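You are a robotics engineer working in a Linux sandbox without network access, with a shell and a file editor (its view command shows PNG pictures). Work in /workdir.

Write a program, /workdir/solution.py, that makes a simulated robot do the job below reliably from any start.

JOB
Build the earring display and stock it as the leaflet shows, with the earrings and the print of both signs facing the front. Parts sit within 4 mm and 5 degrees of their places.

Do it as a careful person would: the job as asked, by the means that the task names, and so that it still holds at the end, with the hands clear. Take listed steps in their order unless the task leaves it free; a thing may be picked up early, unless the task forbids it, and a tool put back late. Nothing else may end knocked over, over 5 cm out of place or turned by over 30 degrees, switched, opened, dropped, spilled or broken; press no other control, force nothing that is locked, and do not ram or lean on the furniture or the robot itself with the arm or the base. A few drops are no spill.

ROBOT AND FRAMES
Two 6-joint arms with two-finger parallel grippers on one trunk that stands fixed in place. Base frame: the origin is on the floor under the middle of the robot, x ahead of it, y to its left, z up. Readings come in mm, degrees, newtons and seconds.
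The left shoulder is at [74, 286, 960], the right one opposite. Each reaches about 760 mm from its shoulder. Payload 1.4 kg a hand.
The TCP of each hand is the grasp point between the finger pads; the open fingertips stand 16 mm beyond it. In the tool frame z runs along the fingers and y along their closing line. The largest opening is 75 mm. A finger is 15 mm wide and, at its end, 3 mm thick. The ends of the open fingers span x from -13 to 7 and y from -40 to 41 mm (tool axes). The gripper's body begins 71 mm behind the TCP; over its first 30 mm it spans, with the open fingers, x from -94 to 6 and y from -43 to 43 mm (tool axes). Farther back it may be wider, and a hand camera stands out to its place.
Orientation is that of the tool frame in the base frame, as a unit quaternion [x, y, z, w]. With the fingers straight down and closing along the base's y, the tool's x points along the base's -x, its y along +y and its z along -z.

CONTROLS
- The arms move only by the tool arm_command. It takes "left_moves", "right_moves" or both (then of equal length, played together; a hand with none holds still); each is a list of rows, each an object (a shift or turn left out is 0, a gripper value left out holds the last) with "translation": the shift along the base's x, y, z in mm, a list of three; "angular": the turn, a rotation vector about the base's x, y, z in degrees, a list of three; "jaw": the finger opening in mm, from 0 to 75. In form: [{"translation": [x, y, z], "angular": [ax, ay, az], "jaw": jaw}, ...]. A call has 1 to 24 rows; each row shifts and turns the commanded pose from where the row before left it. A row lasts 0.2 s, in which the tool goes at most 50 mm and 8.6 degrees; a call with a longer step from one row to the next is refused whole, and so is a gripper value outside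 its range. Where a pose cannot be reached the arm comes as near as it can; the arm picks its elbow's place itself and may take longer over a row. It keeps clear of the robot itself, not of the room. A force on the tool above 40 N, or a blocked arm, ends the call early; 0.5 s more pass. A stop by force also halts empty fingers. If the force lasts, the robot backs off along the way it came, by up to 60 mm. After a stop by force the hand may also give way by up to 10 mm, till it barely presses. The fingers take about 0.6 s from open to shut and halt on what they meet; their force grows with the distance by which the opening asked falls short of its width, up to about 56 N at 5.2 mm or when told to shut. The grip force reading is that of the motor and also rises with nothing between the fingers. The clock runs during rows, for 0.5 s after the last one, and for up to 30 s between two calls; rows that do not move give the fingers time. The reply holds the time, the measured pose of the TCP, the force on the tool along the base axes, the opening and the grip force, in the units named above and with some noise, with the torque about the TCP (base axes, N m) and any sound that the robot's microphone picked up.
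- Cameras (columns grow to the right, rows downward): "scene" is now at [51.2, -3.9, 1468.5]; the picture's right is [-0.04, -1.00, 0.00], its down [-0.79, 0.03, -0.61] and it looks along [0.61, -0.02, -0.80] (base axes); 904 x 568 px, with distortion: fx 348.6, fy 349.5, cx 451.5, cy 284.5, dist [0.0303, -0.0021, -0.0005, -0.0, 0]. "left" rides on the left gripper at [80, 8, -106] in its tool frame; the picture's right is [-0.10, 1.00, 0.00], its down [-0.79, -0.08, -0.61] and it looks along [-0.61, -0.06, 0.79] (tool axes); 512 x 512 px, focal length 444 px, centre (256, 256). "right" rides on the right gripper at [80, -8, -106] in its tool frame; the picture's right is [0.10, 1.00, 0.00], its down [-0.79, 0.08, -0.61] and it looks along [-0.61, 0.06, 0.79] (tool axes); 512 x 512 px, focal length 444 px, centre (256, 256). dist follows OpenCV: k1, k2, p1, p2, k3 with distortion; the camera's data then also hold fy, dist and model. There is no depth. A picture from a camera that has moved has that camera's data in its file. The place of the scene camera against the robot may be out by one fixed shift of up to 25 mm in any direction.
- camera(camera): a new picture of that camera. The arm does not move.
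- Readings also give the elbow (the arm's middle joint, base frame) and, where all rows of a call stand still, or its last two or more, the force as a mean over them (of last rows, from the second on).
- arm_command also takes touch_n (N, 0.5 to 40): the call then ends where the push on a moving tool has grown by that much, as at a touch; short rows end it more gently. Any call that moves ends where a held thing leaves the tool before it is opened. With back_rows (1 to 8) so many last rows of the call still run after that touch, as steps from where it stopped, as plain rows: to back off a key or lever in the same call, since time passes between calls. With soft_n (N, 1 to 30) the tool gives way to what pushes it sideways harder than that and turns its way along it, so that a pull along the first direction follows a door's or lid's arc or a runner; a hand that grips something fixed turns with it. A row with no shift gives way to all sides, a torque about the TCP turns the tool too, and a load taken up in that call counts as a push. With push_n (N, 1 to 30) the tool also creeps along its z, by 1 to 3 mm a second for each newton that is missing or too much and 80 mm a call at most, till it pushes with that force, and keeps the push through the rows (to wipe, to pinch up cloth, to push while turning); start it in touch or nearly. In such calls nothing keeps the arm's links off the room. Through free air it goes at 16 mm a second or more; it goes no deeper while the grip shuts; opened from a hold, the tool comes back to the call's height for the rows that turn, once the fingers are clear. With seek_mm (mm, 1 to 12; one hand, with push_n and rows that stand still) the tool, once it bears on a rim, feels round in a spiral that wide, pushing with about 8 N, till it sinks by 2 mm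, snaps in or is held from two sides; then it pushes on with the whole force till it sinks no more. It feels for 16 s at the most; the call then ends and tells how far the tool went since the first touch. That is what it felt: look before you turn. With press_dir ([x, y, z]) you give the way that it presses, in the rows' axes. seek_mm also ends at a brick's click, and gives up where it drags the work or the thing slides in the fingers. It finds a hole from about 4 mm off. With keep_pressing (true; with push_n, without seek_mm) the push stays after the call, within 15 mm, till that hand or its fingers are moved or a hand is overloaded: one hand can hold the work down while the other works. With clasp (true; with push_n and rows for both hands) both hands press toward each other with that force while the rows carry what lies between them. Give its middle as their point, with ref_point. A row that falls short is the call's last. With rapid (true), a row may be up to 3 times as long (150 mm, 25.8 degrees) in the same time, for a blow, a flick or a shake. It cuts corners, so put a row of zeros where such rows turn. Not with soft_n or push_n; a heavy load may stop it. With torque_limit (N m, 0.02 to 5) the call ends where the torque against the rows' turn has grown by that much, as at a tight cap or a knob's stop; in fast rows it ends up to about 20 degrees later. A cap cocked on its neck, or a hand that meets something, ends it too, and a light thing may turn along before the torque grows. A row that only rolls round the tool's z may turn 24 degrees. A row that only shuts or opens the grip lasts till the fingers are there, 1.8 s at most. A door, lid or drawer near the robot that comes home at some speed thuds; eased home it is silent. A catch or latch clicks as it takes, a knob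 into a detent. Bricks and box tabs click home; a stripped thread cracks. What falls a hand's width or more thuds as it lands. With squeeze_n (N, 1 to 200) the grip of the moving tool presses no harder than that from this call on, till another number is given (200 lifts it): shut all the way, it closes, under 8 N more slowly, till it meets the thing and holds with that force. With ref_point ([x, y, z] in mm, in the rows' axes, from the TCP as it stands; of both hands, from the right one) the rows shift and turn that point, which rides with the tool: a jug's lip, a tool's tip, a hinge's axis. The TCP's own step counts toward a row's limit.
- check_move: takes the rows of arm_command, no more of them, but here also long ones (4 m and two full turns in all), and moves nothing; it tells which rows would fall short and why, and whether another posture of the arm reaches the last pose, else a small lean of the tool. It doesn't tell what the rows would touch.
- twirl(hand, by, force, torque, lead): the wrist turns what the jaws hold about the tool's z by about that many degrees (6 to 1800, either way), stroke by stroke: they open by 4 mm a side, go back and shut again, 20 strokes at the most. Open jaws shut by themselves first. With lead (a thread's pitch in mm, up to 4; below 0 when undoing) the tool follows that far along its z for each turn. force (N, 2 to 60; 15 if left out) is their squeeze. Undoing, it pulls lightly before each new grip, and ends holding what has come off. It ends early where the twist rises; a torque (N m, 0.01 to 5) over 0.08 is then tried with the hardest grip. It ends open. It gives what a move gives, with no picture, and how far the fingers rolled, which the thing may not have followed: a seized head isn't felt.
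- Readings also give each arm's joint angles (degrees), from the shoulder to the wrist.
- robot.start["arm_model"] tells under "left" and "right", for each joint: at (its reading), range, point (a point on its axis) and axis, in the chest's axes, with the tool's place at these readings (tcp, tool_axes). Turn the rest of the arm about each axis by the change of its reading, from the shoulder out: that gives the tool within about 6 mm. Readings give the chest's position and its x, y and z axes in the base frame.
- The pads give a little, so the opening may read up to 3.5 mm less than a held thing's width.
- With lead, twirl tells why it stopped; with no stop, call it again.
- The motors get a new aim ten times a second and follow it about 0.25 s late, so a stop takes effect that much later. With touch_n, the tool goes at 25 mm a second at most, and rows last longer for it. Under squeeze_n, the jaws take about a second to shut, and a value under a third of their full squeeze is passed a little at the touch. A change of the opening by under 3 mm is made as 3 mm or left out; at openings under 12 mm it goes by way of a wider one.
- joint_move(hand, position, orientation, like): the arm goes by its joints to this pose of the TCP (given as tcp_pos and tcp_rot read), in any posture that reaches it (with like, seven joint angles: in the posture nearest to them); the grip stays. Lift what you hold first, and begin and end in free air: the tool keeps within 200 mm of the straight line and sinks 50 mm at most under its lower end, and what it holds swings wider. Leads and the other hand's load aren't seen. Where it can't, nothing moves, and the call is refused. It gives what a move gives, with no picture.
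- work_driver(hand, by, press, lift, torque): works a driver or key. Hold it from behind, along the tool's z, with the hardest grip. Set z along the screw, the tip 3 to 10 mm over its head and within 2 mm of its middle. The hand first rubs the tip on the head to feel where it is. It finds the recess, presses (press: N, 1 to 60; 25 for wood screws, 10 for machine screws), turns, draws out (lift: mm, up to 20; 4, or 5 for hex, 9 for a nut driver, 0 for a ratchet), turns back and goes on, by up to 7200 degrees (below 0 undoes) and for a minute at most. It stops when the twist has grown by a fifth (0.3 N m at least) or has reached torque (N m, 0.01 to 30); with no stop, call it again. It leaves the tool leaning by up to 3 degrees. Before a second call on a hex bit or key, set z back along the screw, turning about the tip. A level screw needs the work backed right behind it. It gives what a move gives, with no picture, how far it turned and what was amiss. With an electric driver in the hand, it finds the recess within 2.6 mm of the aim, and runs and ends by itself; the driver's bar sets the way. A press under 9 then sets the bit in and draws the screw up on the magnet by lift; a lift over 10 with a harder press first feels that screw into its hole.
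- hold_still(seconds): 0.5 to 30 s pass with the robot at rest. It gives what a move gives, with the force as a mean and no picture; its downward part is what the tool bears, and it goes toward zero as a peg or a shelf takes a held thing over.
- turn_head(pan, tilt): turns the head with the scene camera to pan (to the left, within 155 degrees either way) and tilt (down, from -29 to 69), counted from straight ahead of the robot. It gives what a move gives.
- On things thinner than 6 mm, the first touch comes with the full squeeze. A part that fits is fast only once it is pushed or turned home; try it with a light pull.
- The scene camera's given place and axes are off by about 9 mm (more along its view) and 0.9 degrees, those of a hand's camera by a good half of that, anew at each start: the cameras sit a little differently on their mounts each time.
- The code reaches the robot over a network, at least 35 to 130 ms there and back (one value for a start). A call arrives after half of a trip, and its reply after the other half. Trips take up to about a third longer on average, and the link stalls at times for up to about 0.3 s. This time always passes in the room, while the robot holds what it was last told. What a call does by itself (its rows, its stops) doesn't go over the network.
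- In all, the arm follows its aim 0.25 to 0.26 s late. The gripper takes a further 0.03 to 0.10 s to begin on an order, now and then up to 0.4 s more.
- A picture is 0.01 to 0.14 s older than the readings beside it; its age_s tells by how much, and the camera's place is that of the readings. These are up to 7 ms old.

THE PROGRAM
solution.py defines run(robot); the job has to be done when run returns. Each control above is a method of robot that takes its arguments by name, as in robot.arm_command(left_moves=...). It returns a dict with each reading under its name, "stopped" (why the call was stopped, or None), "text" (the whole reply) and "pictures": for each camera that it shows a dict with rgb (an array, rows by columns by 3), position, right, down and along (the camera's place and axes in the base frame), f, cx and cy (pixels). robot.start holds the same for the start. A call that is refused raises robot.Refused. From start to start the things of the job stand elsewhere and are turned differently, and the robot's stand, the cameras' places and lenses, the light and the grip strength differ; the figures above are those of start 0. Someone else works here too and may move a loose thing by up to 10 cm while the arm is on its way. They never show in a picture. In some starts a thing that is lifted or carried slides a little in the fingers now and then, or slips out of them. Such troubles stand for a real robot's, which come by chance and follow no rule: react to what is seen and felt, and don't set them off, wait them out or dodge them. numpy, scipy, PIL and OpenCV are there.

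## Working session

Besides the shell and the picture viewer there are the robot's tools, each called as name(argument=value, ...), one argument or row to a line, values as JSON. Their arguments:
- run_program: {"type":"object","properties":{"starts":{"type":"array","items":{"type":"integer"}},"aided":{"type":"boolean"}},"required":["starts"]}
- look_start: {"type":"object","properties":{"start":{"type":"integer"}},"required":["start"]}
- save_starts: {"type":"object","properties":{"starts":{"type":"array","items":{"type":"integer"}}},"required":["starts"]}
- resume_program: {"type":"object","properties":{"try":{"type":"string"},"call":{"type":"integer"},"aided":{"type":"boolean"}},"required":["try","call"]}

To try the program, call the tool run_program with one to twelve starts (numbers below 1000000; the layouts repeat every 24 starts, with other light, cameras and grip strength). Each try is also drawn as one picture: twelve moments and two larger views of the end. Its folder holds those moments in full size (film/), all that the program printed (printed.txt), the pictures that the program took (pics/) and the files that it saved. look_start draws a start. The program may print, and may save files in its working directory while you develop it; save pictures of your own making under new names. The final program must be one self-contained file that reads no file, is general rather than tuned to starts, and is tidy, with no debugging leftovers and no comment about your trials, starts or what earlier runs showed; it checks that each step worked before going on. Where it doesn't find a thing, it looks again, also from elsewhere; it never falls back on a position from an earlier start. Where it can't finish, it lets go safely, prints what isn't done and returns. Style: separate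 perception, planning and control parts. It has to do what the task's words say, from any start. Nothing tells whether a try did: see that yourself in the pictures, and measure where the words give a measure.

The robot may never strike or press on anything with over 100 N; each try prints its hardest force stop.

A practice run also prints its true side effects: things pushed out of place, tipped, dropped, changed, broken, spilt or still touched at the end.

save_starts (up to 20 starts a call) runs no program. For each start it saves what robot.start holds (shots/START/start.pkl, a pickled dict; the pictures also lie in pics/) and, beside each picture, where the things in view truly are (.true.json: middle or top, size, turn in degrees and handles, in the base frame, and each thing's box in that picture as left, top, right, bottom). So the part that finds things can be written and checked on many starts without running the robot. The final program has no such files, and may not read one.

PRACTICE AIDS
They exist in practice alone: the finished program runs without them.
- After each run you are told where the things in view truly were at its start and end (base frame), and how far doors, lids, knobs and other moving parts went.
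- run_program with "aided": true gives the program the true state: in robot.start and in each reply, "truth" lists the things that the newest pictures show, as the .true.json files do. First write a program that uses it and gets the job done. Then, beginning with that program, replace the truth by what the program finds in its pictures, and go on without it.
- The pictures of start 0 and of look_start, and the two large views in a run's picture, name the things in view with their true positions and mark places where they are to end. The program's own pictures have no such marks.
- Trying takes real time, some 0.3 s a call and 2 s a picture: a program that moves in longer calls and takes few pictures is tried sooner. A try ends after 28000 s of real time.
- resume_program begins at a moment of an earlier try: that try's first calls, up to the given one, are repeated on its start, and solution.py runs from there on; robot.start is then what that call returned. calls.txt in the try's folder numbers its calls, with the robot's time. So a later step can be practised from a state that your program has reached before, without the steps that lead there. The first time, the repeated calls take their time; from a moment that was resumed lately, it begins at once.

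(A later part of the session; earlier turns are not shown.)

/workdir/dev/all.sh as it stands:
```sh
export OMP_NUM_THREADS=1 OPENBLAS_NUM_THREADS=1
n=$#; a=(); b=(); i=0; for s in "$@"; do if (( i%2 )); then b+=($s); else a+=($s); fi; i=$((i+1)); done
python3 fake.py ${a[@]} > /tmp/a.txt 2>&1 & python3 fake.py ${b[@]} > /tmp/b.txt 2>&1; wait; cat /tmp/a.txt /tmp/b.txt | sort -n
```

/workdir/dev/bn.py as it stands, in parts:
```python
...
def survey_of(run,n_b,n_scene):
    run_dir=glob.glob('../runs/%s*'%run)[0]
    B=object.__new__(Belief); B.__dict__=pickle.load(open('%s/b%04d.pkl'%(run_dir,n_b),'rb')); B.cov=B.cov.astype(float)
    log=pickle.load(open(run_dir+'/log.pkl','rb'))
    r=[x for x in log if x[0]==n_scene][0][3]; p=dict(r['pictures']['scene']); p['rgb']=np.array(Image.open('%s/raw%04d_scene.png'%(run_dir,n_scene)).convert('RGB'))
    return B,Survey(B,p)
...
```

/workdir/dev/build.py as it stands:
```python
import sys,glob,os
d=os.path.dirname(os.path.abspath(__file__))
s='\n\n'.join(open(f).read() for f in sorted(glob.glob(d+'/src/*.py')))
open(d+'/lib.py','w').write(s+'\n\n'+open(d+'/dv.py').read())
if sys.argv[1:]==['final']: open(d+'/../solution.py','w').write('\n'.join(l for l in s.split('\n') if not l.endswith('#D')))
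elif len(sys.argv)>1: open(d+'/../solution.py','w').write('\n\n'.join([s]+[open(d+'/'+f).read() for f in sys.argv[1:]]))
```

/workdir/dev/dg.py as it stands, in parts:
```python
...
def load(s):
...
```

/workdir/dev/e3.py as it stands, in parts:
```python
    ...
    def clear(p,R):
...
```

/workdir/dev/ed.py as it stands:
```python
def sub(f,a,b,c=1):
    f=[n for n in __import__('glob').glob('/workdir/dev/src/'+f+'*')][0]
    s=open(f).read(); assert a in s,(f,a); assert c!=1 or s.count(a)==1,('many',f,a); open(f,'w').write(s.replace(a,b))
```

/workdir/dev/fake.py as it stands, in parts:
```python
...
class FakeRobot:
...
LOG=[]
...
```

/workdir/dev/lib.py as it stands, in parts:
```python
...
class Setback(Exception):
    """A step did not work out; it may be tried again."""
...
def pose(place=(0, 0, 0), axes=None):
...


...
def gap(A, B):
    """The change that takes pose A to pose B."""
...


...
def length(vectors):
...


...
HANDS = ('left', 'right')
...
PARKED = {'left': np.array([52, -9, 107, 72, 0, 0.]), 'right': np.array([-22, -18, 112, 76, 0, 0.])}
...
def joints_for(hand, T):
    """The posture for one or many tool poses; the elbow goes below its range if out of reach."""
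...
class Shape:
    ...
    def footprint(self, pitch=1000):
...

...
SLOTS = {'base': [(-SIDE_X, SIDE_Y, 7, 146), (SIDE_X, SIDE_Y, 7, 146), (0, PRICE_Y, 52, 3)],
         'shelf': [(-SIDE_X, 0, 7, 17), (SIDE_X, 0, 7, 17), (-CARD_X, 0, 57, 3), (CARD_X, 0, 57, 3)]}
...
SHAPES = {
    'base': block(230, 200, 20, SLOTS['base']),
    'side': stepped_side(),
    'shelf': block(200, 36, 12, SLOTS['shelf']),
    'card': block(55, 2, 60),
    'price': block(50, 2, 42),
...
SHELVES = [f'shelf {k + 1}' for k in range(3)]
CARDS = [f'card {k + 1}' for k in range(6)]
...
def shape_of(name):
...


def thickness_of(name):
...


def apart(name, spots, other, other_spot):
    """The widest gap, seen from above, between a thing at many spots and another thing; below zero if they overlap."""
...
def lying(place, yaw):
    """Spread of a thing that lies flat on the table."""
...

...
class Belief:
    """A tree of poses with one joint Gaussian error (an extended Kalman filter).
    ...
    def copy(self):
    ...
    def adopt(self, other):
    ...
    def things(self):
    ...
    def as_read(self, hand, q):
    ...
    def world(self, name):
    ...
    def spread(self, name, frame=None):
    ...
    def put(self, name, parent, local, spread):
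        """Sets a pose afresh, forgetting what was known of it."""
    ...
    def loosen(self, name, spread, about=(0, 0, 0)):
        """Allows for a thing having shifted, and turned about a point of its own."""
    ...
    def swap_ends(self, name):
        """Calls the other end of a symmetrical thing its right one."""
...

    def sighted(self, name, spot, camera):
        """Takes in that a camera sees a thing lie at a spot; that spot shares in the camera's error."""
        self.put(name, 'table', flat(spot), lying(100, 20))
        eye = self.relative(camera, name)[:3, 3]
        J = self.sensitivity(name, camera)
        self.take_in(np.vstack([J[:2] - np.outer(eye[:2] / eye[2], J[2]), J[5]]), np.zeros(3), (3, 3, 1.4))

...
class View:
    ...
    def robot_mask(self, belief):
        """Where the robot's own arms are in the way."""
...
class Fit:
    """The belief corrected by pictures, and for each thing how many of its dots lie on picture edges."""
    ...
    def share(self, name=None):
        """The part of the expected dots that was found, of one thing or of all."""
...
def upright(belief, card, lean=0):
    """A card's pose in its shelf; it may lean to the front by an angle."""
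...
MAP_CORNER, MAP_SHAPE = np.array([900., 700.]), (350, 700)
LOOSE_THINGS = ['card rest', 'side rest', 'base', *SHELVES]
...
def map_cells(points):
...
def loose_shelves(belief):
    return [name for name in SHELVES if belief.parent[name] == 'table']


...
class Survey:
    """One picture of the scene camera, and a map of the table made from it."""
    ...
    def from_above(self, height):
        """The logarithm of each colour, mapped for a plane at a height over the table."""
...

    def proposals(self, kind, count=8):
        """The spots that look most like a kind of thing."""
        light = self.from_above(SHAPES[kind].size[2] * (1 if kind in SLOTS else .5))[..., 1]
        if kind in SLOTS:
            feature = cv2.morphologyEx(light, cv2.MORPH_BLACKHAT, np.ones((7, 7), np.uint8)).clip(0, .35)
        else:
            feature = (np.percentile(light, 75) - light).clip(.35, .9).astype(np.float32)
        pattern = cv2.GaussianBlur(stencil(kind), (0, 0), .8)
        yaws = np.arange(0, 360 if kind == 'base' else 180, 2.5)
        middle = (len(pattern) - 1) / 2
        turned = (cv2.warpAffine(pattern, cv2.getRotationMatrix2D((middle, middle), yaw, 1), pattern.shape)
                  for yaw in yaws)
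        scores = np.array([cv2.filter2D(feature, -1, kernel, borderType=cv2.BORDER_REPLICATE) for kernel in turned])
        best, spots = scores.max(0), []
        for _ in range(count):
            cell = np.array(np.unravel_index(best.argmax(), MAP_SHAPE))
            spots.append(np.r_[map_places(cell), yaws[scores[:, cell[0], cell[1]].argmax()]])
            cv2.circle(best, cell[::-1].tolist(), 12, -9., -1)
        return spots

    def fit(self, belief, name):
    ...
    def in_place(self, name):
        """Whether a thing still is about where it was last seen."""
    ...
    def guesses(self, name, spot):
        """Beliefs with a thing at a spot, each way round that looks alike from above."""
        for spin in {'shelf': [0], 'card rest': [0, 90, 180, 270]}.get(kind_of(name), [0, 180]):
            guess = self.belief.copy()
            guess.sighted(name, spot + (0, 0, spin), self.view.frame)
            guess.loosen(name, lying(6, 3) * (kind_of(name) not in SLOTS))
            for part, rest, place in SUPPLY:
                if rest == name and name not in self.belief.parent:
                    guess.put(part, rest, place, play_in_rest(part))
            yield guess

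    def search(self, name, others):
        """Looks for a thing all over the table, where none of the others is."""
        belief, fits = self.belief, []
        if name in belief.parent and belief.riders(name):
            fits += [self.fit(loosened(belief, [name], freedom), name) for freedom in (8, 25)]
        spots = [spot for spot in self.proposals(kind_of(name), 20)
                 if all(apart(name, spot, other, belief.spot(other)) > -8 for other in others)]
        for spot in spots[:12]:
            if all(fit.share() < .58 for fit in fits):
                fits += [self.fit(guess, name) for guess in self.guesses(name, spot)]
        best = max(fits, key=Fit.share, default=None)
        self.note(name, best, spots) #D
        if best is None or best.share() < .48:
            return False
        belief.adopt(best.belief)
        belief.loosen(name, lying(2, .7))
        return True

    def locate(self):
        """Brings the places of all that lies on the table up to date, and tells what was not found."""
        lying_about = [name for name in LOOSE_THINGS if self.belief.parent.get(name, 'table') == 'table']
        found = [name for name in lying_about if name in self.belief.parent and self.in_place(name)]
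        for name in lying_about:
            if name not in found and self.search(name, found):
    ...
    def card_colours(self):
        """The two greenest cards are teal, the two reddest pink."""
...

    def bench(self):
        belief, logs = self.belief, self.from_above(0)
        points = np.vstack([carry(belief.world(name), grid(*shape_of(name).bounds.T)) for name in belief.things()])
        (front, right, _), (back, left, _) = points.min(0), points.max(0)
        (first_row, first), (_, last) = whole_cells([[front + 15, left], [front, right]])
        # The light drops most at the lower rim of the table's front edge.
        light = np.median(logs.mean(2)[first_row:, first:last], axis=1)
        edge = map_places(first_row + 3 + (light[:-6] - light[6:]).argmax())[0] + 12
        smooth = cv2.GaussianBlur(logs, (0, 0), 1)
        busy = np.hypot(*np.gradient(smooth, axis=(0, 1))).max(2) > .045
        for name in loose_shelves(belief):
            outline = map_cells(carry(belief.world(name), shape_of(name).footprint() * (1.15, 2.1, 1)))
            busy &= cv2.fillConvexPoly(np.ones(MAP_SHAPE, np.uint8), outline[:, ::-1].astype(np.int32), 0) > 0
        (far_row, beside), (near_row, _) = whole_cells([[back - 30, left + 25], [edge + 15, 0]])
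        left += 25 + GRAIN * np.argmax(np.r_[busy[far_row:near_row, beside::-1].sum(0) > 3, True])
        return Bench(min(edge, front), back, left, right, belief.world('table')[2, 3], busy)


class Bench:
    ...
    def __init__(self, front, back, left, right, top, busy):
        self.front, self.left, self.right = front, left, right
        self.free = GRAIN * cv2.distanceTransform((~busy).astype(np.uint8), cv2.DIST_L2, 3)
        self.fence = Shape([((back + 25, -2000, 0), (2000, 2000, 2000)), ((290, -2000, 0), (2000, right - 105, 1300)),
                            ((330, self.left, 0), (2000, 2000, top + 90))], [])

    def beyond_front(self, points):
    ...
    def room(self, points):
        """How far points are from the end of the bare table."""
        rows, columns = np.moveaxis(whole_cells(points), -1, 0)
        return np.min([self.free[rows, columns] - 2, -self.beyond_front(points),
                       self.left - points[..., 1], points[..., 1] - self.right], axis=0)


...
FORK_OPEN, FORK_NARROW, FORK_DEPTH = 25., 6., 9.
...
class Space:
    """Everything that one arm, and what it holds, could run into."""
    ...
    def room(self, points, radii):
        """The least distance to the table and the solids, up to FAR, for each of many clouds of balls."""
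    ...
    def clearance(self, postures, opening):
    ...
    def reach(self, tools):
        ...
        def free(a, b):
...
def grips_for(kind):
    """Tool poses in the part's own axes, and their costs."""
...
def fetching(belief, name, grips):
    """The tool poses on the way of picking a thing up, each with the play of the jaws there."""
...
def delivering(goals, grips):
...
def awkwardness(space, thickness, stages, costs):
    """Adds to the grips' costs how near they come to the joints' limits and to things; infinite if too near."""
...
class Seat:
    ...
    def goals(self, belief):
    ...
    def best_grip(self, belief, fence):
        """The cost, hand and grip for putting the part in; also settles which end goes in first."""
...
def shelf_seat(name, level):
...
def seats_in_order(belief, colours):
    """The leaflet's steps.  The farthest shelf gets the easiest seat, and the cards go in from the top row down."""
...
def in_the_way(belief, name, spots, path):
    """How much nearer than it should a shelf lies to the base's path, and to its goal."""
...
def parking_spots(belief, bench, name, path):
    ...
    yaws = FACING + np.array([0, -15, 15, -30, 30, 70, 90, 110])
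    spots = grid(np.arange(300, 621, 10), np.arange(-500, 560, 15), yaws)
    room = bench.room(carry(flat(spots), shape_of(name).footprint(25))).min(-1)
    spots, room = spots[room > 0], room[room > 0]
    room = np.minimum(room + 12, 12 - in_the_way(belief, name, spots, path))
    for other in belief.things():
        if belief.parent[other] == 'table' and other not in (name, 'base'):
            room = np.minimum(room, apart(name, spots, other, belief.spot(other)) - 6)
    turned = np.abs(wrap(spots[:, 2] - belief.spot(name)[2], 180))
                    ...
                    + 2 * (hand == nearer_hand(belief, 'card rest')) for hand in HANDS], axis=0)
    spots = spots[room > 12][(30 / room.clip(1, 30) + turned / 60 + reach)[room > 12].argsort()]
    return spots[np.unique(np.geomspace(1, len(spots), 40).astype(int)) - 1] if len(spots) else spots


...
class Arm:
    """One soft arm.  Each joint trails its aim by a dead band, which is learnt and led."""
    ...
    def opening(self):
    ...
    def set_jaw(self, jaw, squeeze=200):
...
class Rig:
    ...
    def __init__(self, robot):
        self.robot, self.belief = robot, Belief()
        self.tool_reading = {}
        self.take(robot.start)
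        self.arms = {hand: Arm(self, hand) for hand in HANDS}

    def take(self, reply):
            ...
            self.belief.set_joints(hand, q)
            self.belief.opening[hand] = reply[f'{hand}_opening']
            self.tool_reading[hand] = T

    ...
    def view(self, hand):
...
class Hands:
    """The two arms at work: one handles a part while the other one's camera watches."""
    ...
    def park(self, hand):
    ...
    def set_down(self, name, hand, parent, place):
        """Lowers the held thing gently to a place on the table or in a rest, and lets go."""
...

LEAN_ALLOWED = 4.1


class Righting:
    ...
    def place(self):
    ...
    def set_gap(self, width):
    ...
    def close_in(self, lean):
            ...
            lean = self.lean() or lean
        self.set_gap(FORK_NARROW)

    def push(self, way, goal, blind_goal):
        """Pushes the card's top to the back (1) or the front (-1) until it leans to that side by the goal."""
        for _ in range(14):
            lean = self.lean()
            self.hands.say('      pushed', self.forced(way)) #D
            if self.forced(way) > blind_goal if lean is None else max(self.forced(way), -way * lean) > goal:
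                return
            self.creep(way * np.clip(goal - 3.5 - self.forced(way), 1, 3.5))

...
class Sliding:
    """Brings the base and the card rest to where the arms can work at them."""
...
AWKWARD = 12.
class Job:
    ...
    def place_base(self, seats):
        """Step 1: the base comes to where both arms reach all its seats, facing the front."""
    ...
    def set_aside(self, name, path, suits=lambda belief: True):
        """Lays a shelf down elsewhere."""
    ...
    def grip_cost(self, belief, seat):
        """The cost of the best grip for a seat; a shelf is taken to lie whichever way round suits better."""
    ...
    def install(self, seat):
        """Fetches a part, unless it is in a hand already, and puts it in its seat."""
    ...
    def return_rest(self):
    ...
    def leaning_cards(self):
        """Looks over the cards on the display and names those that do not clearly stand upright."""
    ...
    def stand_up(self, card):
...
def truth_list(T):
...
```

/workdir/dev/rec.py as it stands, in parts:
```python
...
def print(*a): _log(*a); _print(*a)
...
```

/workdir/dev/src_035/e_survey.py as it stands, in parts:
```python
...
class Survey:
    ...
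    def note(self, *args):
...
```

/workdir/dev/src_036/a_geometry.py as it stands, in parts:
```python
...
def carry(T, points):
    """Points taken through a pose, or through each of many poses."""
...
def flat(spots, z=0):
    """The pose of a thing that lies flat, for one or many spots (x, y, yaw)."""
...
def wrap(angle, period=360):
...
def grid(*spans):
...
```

```bash
cd /workdir/dev; cp -r src src_038; python3 - <<'E'
from ed import sub
# --- bench: known things are no clutter
sub('e_s','''        for name in loose_shelves(belief):
            outline = map_cells(carry(belief.world(name), shape_of(name).footprint() * (1.15, 2.1, 1)))
            busy &= cv2.fillConvexPoly(np.ones(MAP_SHAPE, np.uint8), outline[:, ::-1].astype(np.int32), 0) > 0
''','''        for name in belief.things():
            busy &= ~self.covered_by(name)
''')
sub('e_s','''    def bench(self):
''','''    def covered_by(self, name):
        """The cells of the map that a thing hides or shades."""
        eye, top = self.belief.world(self.view.frame)[:3, 3], self.belief.world('table')[2, 3]
        corners = carry(self.belief.world(name), grid(*(shape_of(name).bounds + np.outer((-1, 1), (15, 25, 0))).T))
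        cells = map_cells(eye + (corners - eye) * (eye[2] - top) / (eye[2] - corners[:, 2:]))
        outline = cv2.convexHull(cells[:, ::-1].astype(np.int32))
        return cv2.fillConvexPoly(np.zeros(MAP_SHAPE, np.uint8), outline, 1) > 0

    def bench(self):
''')
sub('e_s','self.front, self.left, self.right = front, left, right','self.front, self.back, self.left, self.right = front, back, left, right')
sub('e_s','''        return np.min([self.free[rows, columns] - 2, -self.beyond_front(points),
''','''        return np.min([self.free[rows, columns] - 2, -self.beyond_front(points), self.back - points[..., 0],
''')
# --- a shelf on a shelf
sub('e_s','''    return [name for name in SHELVES if belief.parent[name] == 'table']
''','''    """The shelves that lie about, the uppermost first."""
    return sorted([name for name in SHELVES if belief.parent.get(name) == 'table'],
                  key=lambda name: not raised(belief, name))


def raised(belief, name):
    return belief.local[name][2, 3] > SHAPES['shelf'].size[2] / 3


def buried(belief, name):
    return any(raised(belief, other) and apart(name, belief.spot(name), other, belief.spot(other)) < 0
               for other in loose_shelves(belief) if other != name)
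''')
sub('e_s','''    def proposals(self, kind, count=8):
        """The spots that look most like a kind of thing."""
        light = self.from_above(SHAPES[kind].size[2] * (1 if kind in SLOTS else .5))[..., 1]
''','''    def proposals(self, kind, count, height=0):
        """The spots that look most like a kind of thing that lies at a height over the table."""
        light = self.from_above(height + SHAPES[kind].size[2] * (1 if kind in SLOTS else .5))[..., 1]
''')
sub('e_s','''            guess.sighted(name, spot + (0, 0, spin), self.view.frame)
''','''            guess.sighted(name, flat(spot + (0, 0, spin)), self.view.frame)
''')
sub('c_b','''    def sighted(self, name, spot, camera):
        """Takes in that a camera sees a thing lie at a spot; that spot shares in the camera's error."""
        self.put(name, 'table', flat(spot), lying(100, 20))
''','''    def sighted(self, name, place, camera, spread=0):
        """Takes in that a camera sees a thing at a place on the table; that place shares in the camera's error."""
        self.put(name, 'table', place, lying(100, 20) + spread)
''')
sub('e_s','''        best = max(fits, key=Fit.share, default=None)
        self.note(name, best, spots) #D
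        if best is None or best.share() < .48:
            return False
        belief.adopt(best.belief)
        belief.loosen(name, lying(2, .7))
        return True

    def locate(self):
        """Brings the places of all that lies on the table up to date, and tells what was not found."""
        lying_about = [name for name in LOOSE_THINGS if self.belief.parent.get(name, 'table') == 'table']
        found = [name for name in lying_about if name in self.belief.parent and self.in_place(name)]
''','''        return self.take_best(name, fits, .48)

    def search_on_shelves(self, name):
        """Looks for a fallen shelf on top of the loose ones, where it may lie aslant."""
        belief, height, fits = self.belief, SHAPES['shelf'].size[2], []
        below = [(other, belief.spot(other)) for other in loose_shelves(belief)]
        for spot in self.proposals('shelf', 10, height):
            overlaps = any(apart(name, spot, *other) < 0 for other in below)
            if overlaps and all(abs(wrap(spot[2] - there[2], 180)) > 4 or apart(name, spot, other, there) > -26
                                for other, there in below):
                guess = belief.copy()
                guess.sighted(name, flat(spot, height), self.view.frame, np.array([0, 0, 2.5, 3, 1.5, 0]))
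                fits.append(self.fit(guess, name))
        return self.take_best(name, fits, .52)

    def take_best(self, name, fits, least):
        best = max(fits, key=lambda fit: fit.share(), default=None)
        self.note(name, best, fits) #D
        if best is None or best.share() < least:
            return False
        self.belief.adopt(best.belief)
        self.belief.loosen(name, lying(2, .7))
        return True

    def locate(self):
        """Brings the places of all that lies on the table up to date, and tells what was not found."""
        belief = self.belief
        lying_about = [name for name in LOOSE_THINGS if belief.parent.get(name, 'table') == 'table']
        for name in SHELVES:
            fallen = name in belief.local and name not in belief.parent
            if fallen and not self.search(name, [other for other in lying_about if other in belief.parent]):
                self.search_on_shelves(name)
        found = [name for name in lying_about
                 if name in belief.parent and (buried(belief, name) or self.in_place(name))]
''')
sub('e_s','best = max(fits, key=lambda fit: fit.share(), default=None)','best = max(fits, key=Fit.share, default=None)')
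# --- parking
sub('f_w','spots = grid(np.arange(300, 621, 10), np.arange(-500, 560, 15), yaws)','spots = grid(np.arange(300, 661, 5), np.arange(-500, 560, 15), yaws)')
sub('f_w','''    room = np.minimum(room + 12, 12 - in_the_way(belief, name, spots, path))
''','''    room = np.minimum(room + 4, 4 - in_the_way(belief, name, spots, path))
''')
sub('f_w','''apart(name, spots, other, belief.spot(other)) - 6)''','''apart(name, spots, other, belief.spot(other)) - 8)''')
sub('f_w','''    spots = spots[room > 12][(30 / room.clip(1, 30) + turned / 60 + reach)[room > 12].argsort()]
''','''    spots = spots[room > 4][(25 / room.clip(1, 25) + turned / 60 + reach)[room > 4].argsort()]
''')
# --- wedged fork
sub('g_c','''        self.tool_reading = {}
''','''        self.tool_reading, self.grip_force = {}, {}
''')
sub('g_c','''            self.belief.opening[hand] = reply[f'{hand}_opening']
''','''            self.belief.opening[hand], self.grip_force[hand] = reply[f'{hand}_opening'], reply[f'{hand}_gripper_force']
''')
sub('h_s','''        self.set_gap(FORK_NARROW)
''','''        self.set_gap(FORK_NARROW + self.slant / 2)
''')
sub('h_s','''        for _ in range(14):
            lean = self.lean()
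''','''        for _ in range(14):
            if self.hands.rig.grip_force[self.hand] > WEDGED:
                self.hands.say('      wedged') #D
                self.arm.set_jaw(self.arm.jaw + 3.2, squeeze=5)
            lean = self.lean()
''')
sub('h_s','''LEAN_ALLOWED = 4.1
''','''LEAN_ALLOWED = 4.1
WEDGED = .45
''')
E
grep -n "def flat" -A8 src/a_geometry.py; grep -n "def wrap" -A3 src/a_geometry.py; grep -n "proposals\|sighted\|loose_shelves" src/*.py dv.py; python3 - <<'E'
import pickle
log=pickle.load(open('/workdir/runs/038_start35/log.pkl','rb'))
print({x[1]:('left_gripper_force' in x[3]) for x in log})
E
```

```text
94:def flat(spots, z=0):
95-    """The pose of a thing that lies flat, for one or many spots (x, y, yaw)."""
96-    x, y, yaw = np.moveaxis(np.asarray(spots, float), -1, 0)
97-    T = np.tile(shift(z=z), x.shape + (1, 1))
98-    cos, sin = np.cos(yaw * RAD), np.sin(yaw * RAD)
99-    T[..., 0, 0], T[..., 0, 1], T[..., 0, 3], T[..., 1, 0], T[..., 1, 1], T[..., 1, 3] = cos, -sin, x, sin, cos, y
100-    return T
101-
102-
107:def wrap(angle, period=360):
108-    return (angle + period / 2) % period - period / 2
109-
110-
src/c_belief.py:200:    def sighted(self, name, place, camera, spread=0):
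src/e_survey.py:26:def loose_shelves(belief):
src/e_survey.py:38:               for other in loose_shelves(belief) if other != name)
src/e_survey.py:84:    def proposals(self, kind, count, height=0):
src/e_survey.py:118:            guess.sighted(name, flat(spot + (0, 0, spin)), self.view.frame)
src/e_survey.py:130:        spots = [spot for spot in self.proposals(kind_of(name), 20)
src/e_survey.py:140:        below = [(other, belief.spot(other)) for other in loose_shelves(belief)]
src/e_survey.py:141:        for spot in self.proposals('shelf', 10, height):
src/e_survey.py:146:                guess.sighted(name, flat(spot, height), self.view.frame, np.array([0, 0, 2.5, 3, 1.5, 0]))
{'arm_command': True, 'turn_head': True, 'camera': False, 'hold_still': True}
```

```bash
cd /workdir/dev; diff -r src_038 src | grep -c '^[<>]'; grep -n "WEDGED\|grip_force" src/*.py | cut -c1-160; sed -n '/def place_base/,/def return_rest/p' src/j_job.py | head -70
```

```text
96
src/g_control.py:157:        self.tool_reading, self.grip_force = {}, {}
src/g_control.py:169:            self.belief.opening[hand], self.grip_force[hand] = reply[f'{hand}_opening'], reply[f'{hand}_gripper_force']
src/h_skills.py:417:WEDGED = .45
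src/h_skills.py:476:            if self.hands.rig.grip_force[self.hand] > WEDGED:
    def place_base(self, seats):
        """Step 1: the base comes to where both arms reach all its seats, facing the front."""
        belief = self.belief
        self.hands.put_back()
        path = slide_path(belief, self.bench, choose_workplace(belief, self.bench, seats))
        self.hands.say('WORKPLACE', path[0], path[-1], len(path)) #D
        for name in SHELVES:
            if in_the_way(belief, name, belief.spot(name), path) > 0:
                self.set_aside(name, path)
        self.sliding.move_base(path)
        self.workplace = belief.spot('base')

    def set_aside(self, name, path, suits=lambda belief: True):
        """Lays a shelf down elsewhere."""
        hands, belief = self.hands, self.belief
        for spot in parking_spots(belief, self.bench, name, path):
            for spot in (spot, spot + (0, 0, 180)):
                cost, hand, grip = choose_grip(belief, hands.fence, name, [belief.on_table(spot)])
                if np.isfinite(cost) and suits(belief.moved(name, spot)):
                    hands.say('PARK', name, belief.spot(name), spot, hand, cost) #D
                    hands.pick(name, hand, grip)
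                    return hands.set_down(name, hand, 'table', flat(spot))
        raise Setback(f'no place to put the {name} aside')

    def grip_cost(self, belief, seat):
        """The cost of the best grip for a seat; a shelf is taken to lie whichever way round suits better."""
        cost = seat.best_grip(belief, self.bench.fence)[0]
        if seat.kind == 'shelf':
            belief.swap_ends(seat.name)
            other = seat.best_grip(belief, self.bench.fence)[0]
            if other < cost:
                return other
            belief.swap_ends(seat.name)
        return cost

    def install(self, seat):
        """Fetches a part, unless it is in a hand already, and puts it in its seat."""
        hands, belief = self.hands, self.belief
        if belief.parent[seat.name] not in HANDS:
            if not belief.riders('base') and length(stride(belief.spot('base'), self.workplace)) > 20:
                self.place_base(self.seats)
            self.bring_within_reach(seat)
            cost, hand, grip = seat.best_grip(belief, hands.fence)
            if not np.isfinite(cost):
                raise Setback(f'no grip on the {seat.name} is in reach')
            hands.say('INSTALL', seat.name, hand, cost, seat.end, grip[:3, 3], grip[:3, 2]) #D
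            hands.pick(seat.name, hand, grip, 0 if seat.holds(belief) else LIFT)
        Fitting(hands, belief.parent[seat.name], seat).run()

    def bring_within_reach(self, seat):
        """Where no one grip suits both a part's place and its seat, the part is moved on the way.

        The card rest is drawn near, a shelf is laid down elsewhere, a card stops over in the bottom shelf.
        """
        belief, card_seats = self.belief, [other for other in self.seats if other.kind == 'card']
        awkward, in_rest = self.grip_cost(belief, seat) > AWKWARD, belief.parent[seat.name] == 'card rest'
        if in_rest and not self.drawn and (awkward or seat.name == handle_of_rest(belief)):
            spot = choose_drawn_spot(belief, self.bench, header_seat())
            if length(stride(belief.spot('card rest'), spot)) > 10:
                if self.rest_home is None:
                    self.rest_home = belief.spot('card rest')
                self.sliding.draw_rest(spot)
            self.drawn, awkward = True, self.grip_cost(belief, seat) > AWKWARD
        if awkward and seat.kind == 'shelf':
            self.set_aside(seat.name, belief.spot('base')[None], lambda later: self.grip_cost(later, seat) < AWKWARD)
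            self.grip_cost(belief, seat)
        elif awkward and in_rest and seat in card_seats[:-2]:
            self.hands.say('STAGE') #D
            self.install(slot_seat(seat.name, card_seats[-1].parent, CARD_X, 0, 11))
```

```bash
cd /workdir/dev; python3 - <<'E'
from ed import sub
sub('j_j','''        for name in SHELVES:
            if in_the_way(belief, name, belief.spot(name), path) > 0:
                self.set_aside(name, path)
''','''        for name in loose_shelves(belief):
            hinders = raised(belief, name) or in_the_way(belief, name, belief.spot(name), path) > 0
            if hinders and not self.set_aside(name, path):
                raise Setback(f'no place to put the {name} aside')
''')
sub('j_j','''"""Lays a shelf down elsewhere."""''','''"""Lays a shelf down elsewhere, and tells whether there was a place."""''')
sub('j_j','''                    return hands.set_down(name, hand, 'table', flat(spot))
        raise Setback(f'no place to put the {name} aside')
''','''                    hands.set_down(name, hand, 'table', flat(spot))
                    return True
        return False
''')
sub('j_j','''            self.set_aside(seat.name, belief.spot('base')[None], lambda later: self.grip_cost(later, seat) < AWKWARD)
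            self.grip_cost(belief, seat)
''','''            base = belief.spot('base')[None]
            for limit in (AWKWARD, min(self.grip_cost(belief, seat) - 5, 60)):
                if self.set_aside(seat.name, base, lambda later: self.grip_cost(later, seat) < limit):
                    break
            self.grip_cost(belief, seat)
''')
sub('g_c','''            self.belief.opening[hand], self.grip_force[hand] = reply[f'{hand}_opening'], reply[f'{hand}_gripper_force']
''','''            self.belief.opening[hand] = reply[f'{hand}_opening']
            self.grip_force[hand] = reply[f'{hand}_gripper_force']
''')
E
python3 build.py; cat > t4.py <<'E'
from bn import *
import glob
d=glob.glob('../runs/038_start41')[0]
n=sorted(int(os.path.basename(f)[1:5]) for f in glob.glob(d+'/b0*.pkl'))[-1]
B,_=survey_of('038_start41',n,4); B0,S=survey_of('038_start41',32,15); bench=S.bench()
seat=shelf_seat('shelf 1',2); print(B.spot('base'),B.spot('shelf 1'))
for k in range(2):
    B.swap_ends('shelf 1'); print(seat.best_grip(B,bench.fence)[:2],seat.end)
poses,costs=grips_for('shelf')
for h in HANDS:
  for seat.end in (-1,1):
    sp=Space(B,h,bench.fence,ignore=['shelf 1'],alone=True); st=delivering(seat.goals(B),poses)
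    c=awkwardness(sp,36,st,costs); k=c.argmin(); print(h,seat.end,c.min(),poses[k][:3,3],poses[k][:3,2],[sp.reach(t[k]).round(1) for t,_ in st],[sp.clearance(joints_for(h,t[k:k+1]),36+p).round(1) for t,p in st])
# the stacked shelf
B,S=survey_of('038_start34',236,243); del B.parent['shelf 3']
for h in HANDS: B.read[h]=B.as_read(h,PARKED[h])
log=pickle.load(open('../runs/038_start34/log.pkl','rb'))
Survey.note=lambda s,name,best,fits: print('search',name,[round(f.share(),2) for f in fits],best and (best.belief.spot(name),gap(flat(best.belief.spot(name)),best.belief.local[name])))
for sc in (243,245,247):
    p=dict([x for x in log if x[0]==sc][0][3]['pictures']['scene']); p['rgb']=np.array(Image.open('../runs/038_start34/raw%04d_scene.png'%sc).convert('RGB'))
    b=B.copy(); t=time.time(); print(Survey(b,p).locate(),time.time()-t,b.spot('shelf 2'),b.spread('shelf 3') if 'shelf 3' in b.parent else '')
E
python3 t4.py
```

```text
[ 445.3   -11.78 -103.07] [450.9  263.85  79.44]
[np.float64(inf), 'left'] -1
[np.float64(inf), 'left'] -1
left -1 inf [12.44  0.   15.36] [-0.83 -0.   -0.56] [np.float64(-76.7), np.float64(-72.2), np.float64(-75.4), np.float64(-83.6)] [array([43.5]), array([41.9]), array([26.6]), array([13.1])]
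left 1 inf [12.44  0.   15.36] [-0.83 -0.   -0.56] [np.float64(-96.4), np.float64(-92.5), np.float64(-75.4), np.float64(-83.6)] [array([12.7]), array([11.1]), array([26.6]), array([13.1])]
right -1 4.31432294817039 [ 7.95  0.   17.9 ] [-0.53 -0.   -0.85] [np.float64(4.2), np.float64(9.9), np.float64(32.1), np.float64(31.7)] [array([32.7]), array([21.6]), array([17.5]), array([15.5])]
right 1 3.1107802148875194 [ 6.1   0.   18.14] [-0.41 -0.   -0.91] [np.float64(14.4), np.float64(20.3), np.float64(19.2), np.float64(17.6)] [array([35.9]), array([25.8]), array([19.6]), array([30.1])]
search shelf 3 [np.float64(0.1), np.float64(0.29), np.float64(0.23)] (array([ 238.02, -405.21,   -1.38]), array([ 0.,  0., -0.,  0.,  0., -0.]))
search shelf 3 [np.float64(0.76)] (array([357.65, 388.25, 100.53]), array([ 0.  ,  0.  , 13.91, -0.76,  0.21,  0.  ]))
[] 2.5815370082855225 [392.05 327.09  87.55] [3.01 3.16 2.67 1.3  0.46 0.8 ]
search shelf 3 [np.float64(0.05), np.float64(0.32), np.float64(0.34)] (array([ 224.14, -414.15,   -0.76]), array([ 0.,  0.,  0.,  0., -0.,  0.]))
search shelf 3 [np.float64(0.77), np.float64(0.35)] (array([360.84, 391.99, 100.68]), array([ 0.  ,  0.  , 12.09, -0.93, -0.11, -0.  ]))
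[] 2.7395708560943604 [392.04 327.11  87.55] [5.57 5.92 2.86 1.14 0.55 0.83]
search shelf 3 [np.float64(0.21), np.float64(0.16), np.float64(0.29), np.float64(0.31), np.float64(0.27)] (array([ 280.04, -402.55,   -1.21]), array([ 0.,  0., -0.,  0.,  0.,  0.]))
search shelf 3 [np.float64(0.75)] (array([355.59, 383.88, 100.29]), array([ 0.  ,  0.  , 12.91, -1.02,  0.62,  0.01]))
[] 2.8408708572387695 [392.06 327.11  87.55] [5.54 5.64 2.88 1.44 0.66 0.86]
```

```bash
cd /workdir/dev; cat > t5.py <<'E'
from bn import *
SV=pickle.load(open('surveys.pkl','rb')); R=[]
for s in range(24):
    B,S=survey_of(*SV[s][-1]); 
    for h in HANDS: B.read[h]=B.as_read(h,PARKED[h])
    S=survey_of(*SV[s][-1])[1]; S.belief=B; S.view.mask=S.view.robot_mask(B); P={h:S.proposals('shelf',6,h) for h in (0,12)}
    for name in SHELVES:
        r=[]
        for h in (0,12):
            spot=min(P[h],key=lambda p:length(p[:2]-B.spot(name)[:2])); g=B.copy(); g.sighted(name,flat(spot,h),S.view.frame,np.array([0,0,2.5,3,1.5,0])*(h>0)); f=S.fit(g,name); r+=[f.share(),f.belief.local[name][2,3]]
        R.append(r)
R=np.array(R); d=R[:,2]-R[:,0]; print(np.percentile(R[:,0],[0,10,50,100]),np.percentile(d,[0,10,50,90,97,100]),np.percentile(R[:,3],[0,10,50,90,100]))
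E
python3 t5.py
```

```text
[0.67 0.7  0.75 0.81] [-0.04 -0.01  0.01  0.03  0.03  0.03] [ 3.4   6.41 10.11 11.35 12.19]
```

```bash
cd /workdir/dev; cat > t6.py <<'E'
from lib import *
log=pickle.load(open('../runs/038_start34/log.pkl','rb')); last=None
for n,name,kw,r in log:
    if r.get('truth'):
        t=[(tuple(int(v) for v in t['centre']),int(t['yaw'])) for k,t in truth_list(r['truth']) if k=='shelf' and t['centre'][2]<760]
        if t!=last and t and n<250: print(n,name,t); last=t
E
python3 t6.py | tail -22
```

```text
1 arm_command [((394, 329, 746), -92), ((455, 407, 746), -93), ((380, 85, 746), -92)]
32 arm_command [((394, 329, 746), -92), ((455, 407, 746), -93), ((382, 85, 746), -92)]
33 arm_command [((394, 329, 746), -92), ((455, 407, 746), -93), ((382, 84, 746), -92)]
34 arm_command [((394, 329, 746), -92), ((455, 407, 746), -93)]
38 arm_command [((394, 329, 746), -92), ((455, 407, 746), -93), ((522, 325, 756), 91)]
39 arm_command [((394, 329, 746), -92), ((455, 407, 746), -93), ((521, 325, 746), 91)]
40 arm_command [((394, 329, 746), -92), ((455, 407, 746), -93), ((522, 325, 746), 91)]
184 arm_command [((394, 329, 746), -92), ((455, 407, 746), -93), ((519, 325, 746), 91)]
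186 arm_command [((394, 329, 746), -92), ((455, 407, 746), -93)]
224 arm_command [((363, 378, 746), -93), ((455, 407, 746), -93)]
235 arm_command [((363, 378, 746), -93)]
237 arm_command [((363, 378, 746), -93), ((360, 391, 758), -79)]
```

```bash
cd /workdir/dev; python3 - <<'E'
from ed import sub
sub('e_s','''        for name in SHELVES:
            fallen = name in belief.local and name not in belief.parent
            if fallen and not self.search(name, [other for other in lying_about if other in belief.parent]):
                self.search_on_shelves(name)
        found = [name for name in lying_about
                 if name in belief.parent and (buried(belief, name) or self.in_place(name))]
        for name in lying_about:
            if name not in found and self.search(name, found):
                found.append(name)
        return [name for name in lying_about if name not in found]
''','''        fallen = [name for name in SHELVES if name in belief.local and name not in belief.parent]
        found = [name for name in lying_about
                 if name in belief.parent and (buried(belief, name) or self.in_place(name))]
        for name in fallen + lying_about:
            if name not in found and (self.search(name, found) or name in fallen and self.search_on_shelves(name)):
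                found.append(name)
        missing = [name for name in lying_about if name not in found]
        if fallen and fallen[0] in found and len(missing) == 1 and missing[0] in SHELVES:
            self.stack(fallen[0], missing.pop())
        return missing

    def stack(self, upper, lower):
        """A shelf that is not to be seen since another one fell lies under that one."""
        spot = self.belief.spot(upper)
        self.belief.put(lower, 'table', flat(spot), lying(10, 6))
        self.belief.local[upper] = flat(spot, SHAPES['shelf'].size[2])
        self.belief.loosen(upper, lying(6, 0) + 2 * ASLANT)
''')
sub('e_s','''self.view.frame, np.array([0, 0, 2.5, 3, 1.5, 0]))''','''self.view.frame, ASLANT)''')
sub('e_s','''LOOSE_THINGS = ['card rest', 'side rest', 'base', *SHELVES]
''','''LOOSE_THINGS = ['card rest', 'side rest', 'base', *SHELVES]
ASLANT = np.array([0, 0, 2.5, 3, 1.5, 0])
''')
E
python3 build.py; sed -i '1,/^# the stacked shelf/{/^from bn/!d}' t4.py; python3 t4.py
cat > fake2.py <<'E'
# kinematic dry run on the real surveys; ARGS: layout[:seed] ...
import sys
args=sys.argv[1:]; sys.argv=sys.argv[:1]
from fake import *
import bn, fake
SV=pickle.load(open('surveys.pkl','rb'))
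def make2(s,seed):
    g=np.random.default_rng(seed); B,S=bn.survey_of(*SV[s][seed%len(SV[s])-1]); rig=object.__new__(Rig); rig.belief=B; rig.robot=FakeRobot(); rig.grip_force={h:0. for h in HANDS}; rig.tool_reading={}
    bench=S.bench(); col=S.card_colours()
    for h in HANDS: B.opening[h]=75; B.read[h]=B.as_read(h,PARKED[h]); rig.tool_reading[h]=np.eye(4)
    if seed:
        d=np.r_[g.normal(0,7),g.normal(0,5),0]; bench.front+=d[0]+g.normal(0,2)
        for n in B.things():
            if B.parent[n]=='table': B.local[n]=pose(d)@B.local[n]
    if seed>=10:
        n=g.choice(['base']+SHELVES)
        for _ in range(300):
            a=g.uniform(0,7); sp=B.spot(n)+np.r_[g.uniform(50,100)*np.array([np.cos(a),np.sin(a)]),0]
            if bench.room(carry(flat(sp),shape_of(n).footprint(25))).min()>0 and all(apart(n,sp,o,B.spot(o))>5 for o in LOOSE_THINGS if o!=n): LOG.append('moved %s %s'%(n,(sp-B.spot(n))[:2].round())); B.local[n]=flat(sp); break
    rig.arms={h:Arm(rig,h) for h in HANDS}
    job=object.__new__(Job); job.rig=rig; job.belief=B; job.hands=Hands(rig); job.sliding=Sliding(job.hands); job.bench=bench; job.hands.fence=bench.fence; job.drawn=False; job.rest_home=None
    return job,col,g
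for a in args:
    s,seed=[int(x) for x in (a+':0').split(':')[:2]]
    LOG.clear(); t=time.time(); job,col,g=make2(s,seed); B=job.belief
    try:
        job.place_base(seats_in_order(B,col))
        if seed: B.local['base']=flat(B.spot('base')+g.normal(0,1,3)*(6,5,2)+(3,0,0)); job.workplace=B.spot('base')
        job.seats=seats_in_order(B,col)
        for seat in job.seats: job.install(seat)
        job.return_rest(); job.leaning_cards()
        for c in CARDS: B.local[c]=upright(B,c,6)
        for c in CARDS: job.stand_up(c)
        for h in HANDS: job.hands.park(h)
    except Setback as e: LOG.append('FAIL '+str(e)); pickle.dump((B.__dict__,job.bench),open('/tmp/fail%d_%d.pkl'%(s,seed),'wb'))
    print(a,' '.join(LOG),'t%.0f'%(time.time()-t),flush=True)
E
sed 's/fake.py/fake2.py/g' all.sh > all2.sh; timeout 560 bash all2.sh 1 17 0 7 20 22
```

```text
search shelf 3 [np.float64(0.67)] (array([362.68, 394.77, 100.73]), array([ 0.,  0.,  0., -0., -0., -0.]))
search shelf 2 [np.float64(0.22), np.float64(0.29), np.float64(0.28), np.float64(0.23)] (array([ 236.57, -404.74,   -1.64]), array([ 0.,  0.,  0.,  0., -0.,  0.]))
[] 2.5849759578704834 [362.68 394.77 100.73] [6.66 6.7  5.32 6.01 3.01 0.76]
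search shelf 3 [np.float64(0.76)] (array([360.05, 388.83, 100.79]), array([ 0.,  0.,  0., -0., -0., -0.]))
search shelf 2 [np.float64(0.21), np.float64(0.2), np.float64(0.24), np.float64(0.28), np.float64(0.32), np.float64(0.21), np.float64(0.32)] (array([ 284.88, -411.13,   -0.29]), array([ 0.,  0.,  0.,  0., -0.,  0.]))
[] 2.7113096714019775 [360.05 388.83 100.79] [7.86 8.3  5.32 6.01 3.01 0.8 ]
search shelf 3 [np.float64(0.75)] (array([356.9 , 384.21, 100.74]), array([ 0.,  0.,  0., -0., -0., -0.]))
search shelf 2 [np.float64(0.21), np.float64(0.23), np.float64(0.2), np.float64(0.24), np.float64(0.2), np.float64(0.29), np.float64(0.19), np.float64(0.14)] (array([ 220.3 , -392.6 ,   -1.17]), array([ 0.,  0.,  0.,  0., -0.,  0.]))
[] 3.051469564437866 [356.9  384.21 100.74] [7.94 8.09 5.32 6.01 3.01 0.8 ]
0 [415 -25 -99] PARK RIMr32 si:l6 si:l4 sh:l4 sh:l5 sh:l7 ca:r4 ca:r4 ca:r3 ca:r5 ca:r2 Dca:r1 ca:r3 pr:r3 he:r7 PUSHr13 Sca:l2 Sca:r2 Sca:r2 Sca:r2 Sca:l2 Sca:l2 t98
1 [430 -55 -90] PARK RIMr32 si:l4 si:l3 sh:l4 sh:l5 sh:r5 ca:r4 ca:r5 ca:r3 ca:r4 ca:r3 Dca:r2 ca:r3 pr:r3 he:r8 PUSHr22 Sca:r2 Sca:r2 Sca:r2 Sca:r2 Sca:r2 Sca:r2 t84
7 [385 -55 -93] PARK RIMr44 FAIL no grip on the side 2 is in reach t14
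17 [445 -25 -93] PARK RIMl9 RIMl39 si:l8 si:l6 sh:l5 sh:l5 sh:l8 ca:r5 ca:r6 ca:r4 ca:r7 ca:r3 Dca:r1 ca:r3 pr:r3 he:r8 PUSHr18 Sca:l2 Sca:r2 Sca:r2 Sca:r2 Sca:l2 Sca:l2 t81
20 [370 -70 -90] PARK RIMr21 si:l4 si:l2 sh:l4 sh:l5 sh:r5 ca:r3 ca:r4 ca:r5 ca:r4 ca:r2 Dca:r1 ca:r3 pr:r3 he:r5 PUSHr15 Sca:r2 Sca:r2 Sca:r2 Sca:r2 Sca:r2 Sca:r2 t70
22 [370 -85 -90] PARK PARK PARK RIMr20 si:l4 si:l3 sh:l4 sh:r5 sh:l6 ca:r3 ca:r4 ca:r4 ca:r5 ca:r2 Dca:r1 ca:r3 pr:r3 he:r5 PUSHr11 Sca:r2 Sca:r2 Sca:r2 Sca:r2 Sca:r2 Sca:r2 t98
```

```bash
cd /workdir/dev; cat > t7.py <<'E'
from lib import *
d,bench=pickle.load(open('/tmp/fail%s.pkl'%sys.argv[1],'rb')); B=object.__new__(Belief); B.__dict__=d
for n in B.things():
    if B.parent[n]=='table': print(n,B.spot(n))
name=sys.argv[2]; seat=[s for s in seats_in_order(B,dict(zip(CARDS,'teal white pink teal pink white'.split()))) if s.name==name][0]
poses,costs=grips_for(seat.kind); th=thickness_of(name)
for h in HANDS:
  sp=Space(B,h,bench.fence,ignore=[name],alone=True); f=awkwardness(sp,th,fetching(B,name,poses),costs)
  for seat.end in (-1,1):
    c=awkwardness(sp,th,delivering(seat.goals(B),poses),costs*0); print(h,seat.end,np.isfinite(f).sum(),np.isfinite(c).sum(),(f+c).min())
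    if np.isfinite(f).any() and len(poses)<40:
      for k in range(len(poses)):
        st=fetching(B,name,poses)+delivering(seat.goals(B),poses)
        print('   ',poses[k][:3,3].round(),poses[k][:3,2].round(1),[int(sp.reach(t[k])) for t,_ in st],[int(sp.clearance(joints_for(h,t[k:k+1]),th+p)[0]) for t,p in st])
E
python3 t7.py 7_0 'side 2'; grep -m3 "search\|INSTALL side" ../runs/032_start55/say.txt; grep "INSTALL side" ../runs/032_start55/say.txt
```

```text
card rest [ 543.64 -344.35  -87.24]
base [385. -55. -93.]
shelf 1 [ 350. -320.  -90.]
shelf 2 [475.19 206.08  91.59]
shelf 3 [385.08 205.24  82.45]
side rest [ 831.27 -266.05   84.78]
left -1 0 27 inf
left 1 0 23 inf
right -1 0 29 inf
right 1 0 30 inf
   search card rest 0.65 [ 540. -340.  -87.]
   search side rest 0.40 [ 849. -264.   82.]
   search base 0.77 [573. -52.  19.]
178 INSTALL side 2 left 3.57 1 [0.,13.5,69.2] [-0.,0.8,-0.6]
215 INSTALL side 1 left 2.46 1 [0.,15.4,70.3] [-0.,0.6,-0.8]
```

```bash
cd /workdir/dev; cat > t8.py <<'E'
from bn import *
Survey.note=lambda s,name,best,fits: print('  search',name,len(fits),best and (round(best.share(),2),best.belief.spot(name).round()))
for run,n in (('032_start55',4),('032_start55',19)):
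    log=pickle.load(open('../runs/%s/log.pkl'%run,'rb')); p=dict([x for x in log if x[0]==n][0][3]['pictures']['scene']); p['rgb']=np.array(Image.open('../runs/%s/raw%04d_scene.png'%(run,n)).convert('RGB'))
    B=Belief()
    for h in HANDS: B.read[h]=PARKED[h]; B.opening[h]=75
    print(Survey(B,p).locate())
SV=pickle.load(open('surveys.pkl','rb')); SV[7]=SV[7][:1]; pickle.dump(SV,open('surveys.pkl','wb'))
E
python3 t8.py; (bash all2.sh 2 3 4 5 6 7 8 9 10 11 12 13 14 15 16 18 19 21 23 > /tmp/dry1.txt 2>&1 &) ; sleep 540; cat /tmp/a.txt /tmp/b.txt
```

```text
  search card rest 4 (np.float64(0.65), array([ 540., -340.,  -87.]))
  search side rest 6 (np.float64(0.74), array([618., 206., -80.]))
  search base 2 (np.float64(0.77), array([572., -52.,  19.]))
  search shelf 1 1 (np.float64(0.76), array([382., 209.,  83.]))
  search shelf 2 1 (np.float64(0.76), array([371., -65.,  86.]))
  search shelf 3 1 (np.float64(0.8), array([472., 210.,  92.]))
[]
  search card rest 4 (np.float64(0.65), array([ 535., -339.,  -87.]))
  search side rest 4 (np.float64(0.74), array([614., 207., -80.]))
  search base 2 (np.float64(0.75), array([569., -51.,  19.]))
  search shelf 1 1 (np.float64(0.78), array([379., 209.,  83.]))
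  search shelf 2 1 (np.float64(0.78), array([368., -63.,  86.]))
  search shelf 3 1 (np.float64(0.78), array([468., 211.,  92.]))
[]
2 [430  35 267] PARK RIMl33 RIMl41 si:l3 si:l3 sh:l7 sh:l5 sh:l5 ca:r5 ca:r6 ca:r4 Dca:r1 STAGE ca:r3 ca:l3 ca:r3 ca:r3 pr:r3 he:r8 PUSHr13 Sca:l2 Sca:l2 Sca:l2 Sca:l2 Sca:l2 Sca:l2 t63
4 [385 -55 -93] PARK RIMr25 si:l4 si:l3 sh:l4 sh:l5 sh:l6 ca:r4 ca:r4 ca:r5 ca:r4 ca:r3 Dca:r2 ca:r3 pr:r3 he:r10 PUSHr18 Sca:r2 Sca:r2 Sca:r2 Sca:r2 Sca:r2 Sca:r2 t66
6 [385 -40 -90] PARK RIMr27 si:l3 si:l3 sh:l4 sh:l4 sh:l5 ca:r3 ca:r4 ca:r3 ca:r4 ca:r2 Dca:r1 ca:r3 pr:r3 he:r6 PUSHr16 Sca:l2 Sca:r2 Sca:r2 Sca:r2 Sca:r2 Sca:r2 t68
8 [415  50 -90] PARK PARK RIMl28 si:l4 si:l5 sh:l5 sh:l5 sh:l5 ca:r6 ca:r6 ca:r4 Dca:r1 STAGE ca:r3 ca:l3 ca:r3 ca:r3 pr:r3 he:r7 PUSHr17 Sca:l2 Sca:l2 Sca:l2 Sca:l2 Sca:l2 Sca:l2 t68
10 [370  80 -90] PARK RIMl25 si:l3 si:l3 sh:l4 sh:l4 sh:l5 ca:r4 ca:r5 ca:r3 Dca:r1 STAGE ca:r3 ca:l3 ca:r4 ca:r4 pr:r3 he:r6 PUSHr15 Sca:l2 Sca:l2 Sca:l2 Sca:l2 Sca:l2 Sca:l2 t66
12 [385  95 267] PARK RIMl23 RIMl34 si:l3 si:l4 sh:l4 sh:l4 sh:l5 ca:r5 ca:r5 ca:r5 Dca:r1 STAGE ca:r3 ca:l3 ca:r3 ca:r4 pr:r3 he:r7 PUSHr13 Sca:l2 Sca:l2 Sca:l2 Sca:l2 Sca:l2 Sca:l2 t71
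14 [400 -10 -93] PARK RIMr29 si:l3 si:l3 sh:l4 sh:l4 sh:l5 ca:r4 ca:r4 ca:r3 ca:r4 ca:r4 Dca:r2 ca:r3 pr:r3 he:r6 PUSHr22 Sca:l2 Sca:r2 Sca:r2 Sca:r2 Sca:l2 Sca:l2 t71
16 [400  50 -93] PARK RIMl38 RIMl27 si:l3 si:l2 sh:l4 sh:l5 sh:l5 ca:r4 ca:r5 ca:r3 Dca:r1 STAGE ca:r3 ca:l3 ca:r3 ca:r3 pr:r3 he:r7 fewdots10 PUSHr17 Sca:l2 Sca:l2 Sca:l2 Sca:l2 Sca:l2 Sca:l2 t66
3 [415 -55 -90] PARK PARK RIMl42 RIMr39 si:l4 si:l3 sh:l5 sh:l5 sh:l6 ca:r4 ca:r4 ca:r3 ca:r4 ca:r3 Dca:r1 ca:r2 pr:r3 he:r7 PUSHr13 Sca:r2 Sca:r2 Sca:r2 Sca:r2 Sca:r2 Sca:r2 t64
5 [385  50 270] PARK PARK PARK RIMl49 si:l3 si:l2 sh:l4 sh:l4 sh:r5 ca:r4 ca:r5 ca:r3 ca:r4 ca:r3 Dca:r1 ca:r3 pr:r3 he:r6 PUSHr15 Sca:l2 Sca:l2 Sca:l2 Sca:l2 Sca:l2 Sca:l2 t63
7 [385 -40 -90] PARK PARK RIMr48 si:l3 si:l2 sh:l4 sh:l5 sh:l5 ca:r4 ca:r4 ca:r3 ca:r4 ca:r2 Dca:r1 ca:r3 pr:r3 he:r6 PUSHr16 Sca:l2 Sca:r2 Sca:r2 Sca:r2 Sca:r2 Sca:r2 t64
9 [430  35 -96] PARK RIMl26 si:l3 si:l2 sh:l4 sh:l5 sh:l6 ca:r5 ca:r5 ca:r4 Dca:r1 STAGE ca:r3 ca:l3 ca:r3 ca:r4 pr:r3 he:r7 PUSHr17 Sca:l2 Sca:l2 Sca:l2 Sca:l2 Sca:l2 Sca:l2 t62
11 [385 -25 -96] PARK RIMr32 si:l4 si:l3 sh:l4 sh:l5 sh:l5 ca:r4 ca:r4 ca:r3 ca:r4 ca:r3 Dca:r1 ca:r3 pr:r3 he:r6 PUSHr20 Sca:l2 Sca:r2 Sca:r2 Sca:r2 Sca:r2 Sca:l2 t70
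13 [370 -25 -96] PARK PARK RIMr19 si:l3 si:l3 sh:l4 sh:l5 sh:l5 ca:r3 ca:r4 ca:r3 ca:r4 ca:r2 Dca:r1 ca:r3 pr:r3 he:r6 PUSHr5 Sca:l2 Sca:r2 Sca:r2 Sca:r2 Sca:l2 Sca:l2 t71
15 [385 -25 -96] PARK PARK RIMr23 si:l3 si:l2 sh:l4 sh:l4 sh:l5 ca:r3 ca:r4 ca:r3 ca:r3 ca:r3 Dca:r1 ca:r3 pr:r3 he:r6 PUSHr9 Sca:l2 Sca:r2 Sca:r2 Sca:r2 Sca:r2 Sca:l2 t67
18 [385 -10 -93] PARK RIMl24 si:l3 si:l2 sh:l4 sh:l5 sh:l5 ca:r4 ca:r4 ca:r3 ca:r4 ca:r3 Dca:r1 ca:r3 pr:r3 he:r6 PUSHr13 Sca:l2 Sca:r2 Sca:r2 Sca:r2 Sca:l2 Sca:l2 t71
```

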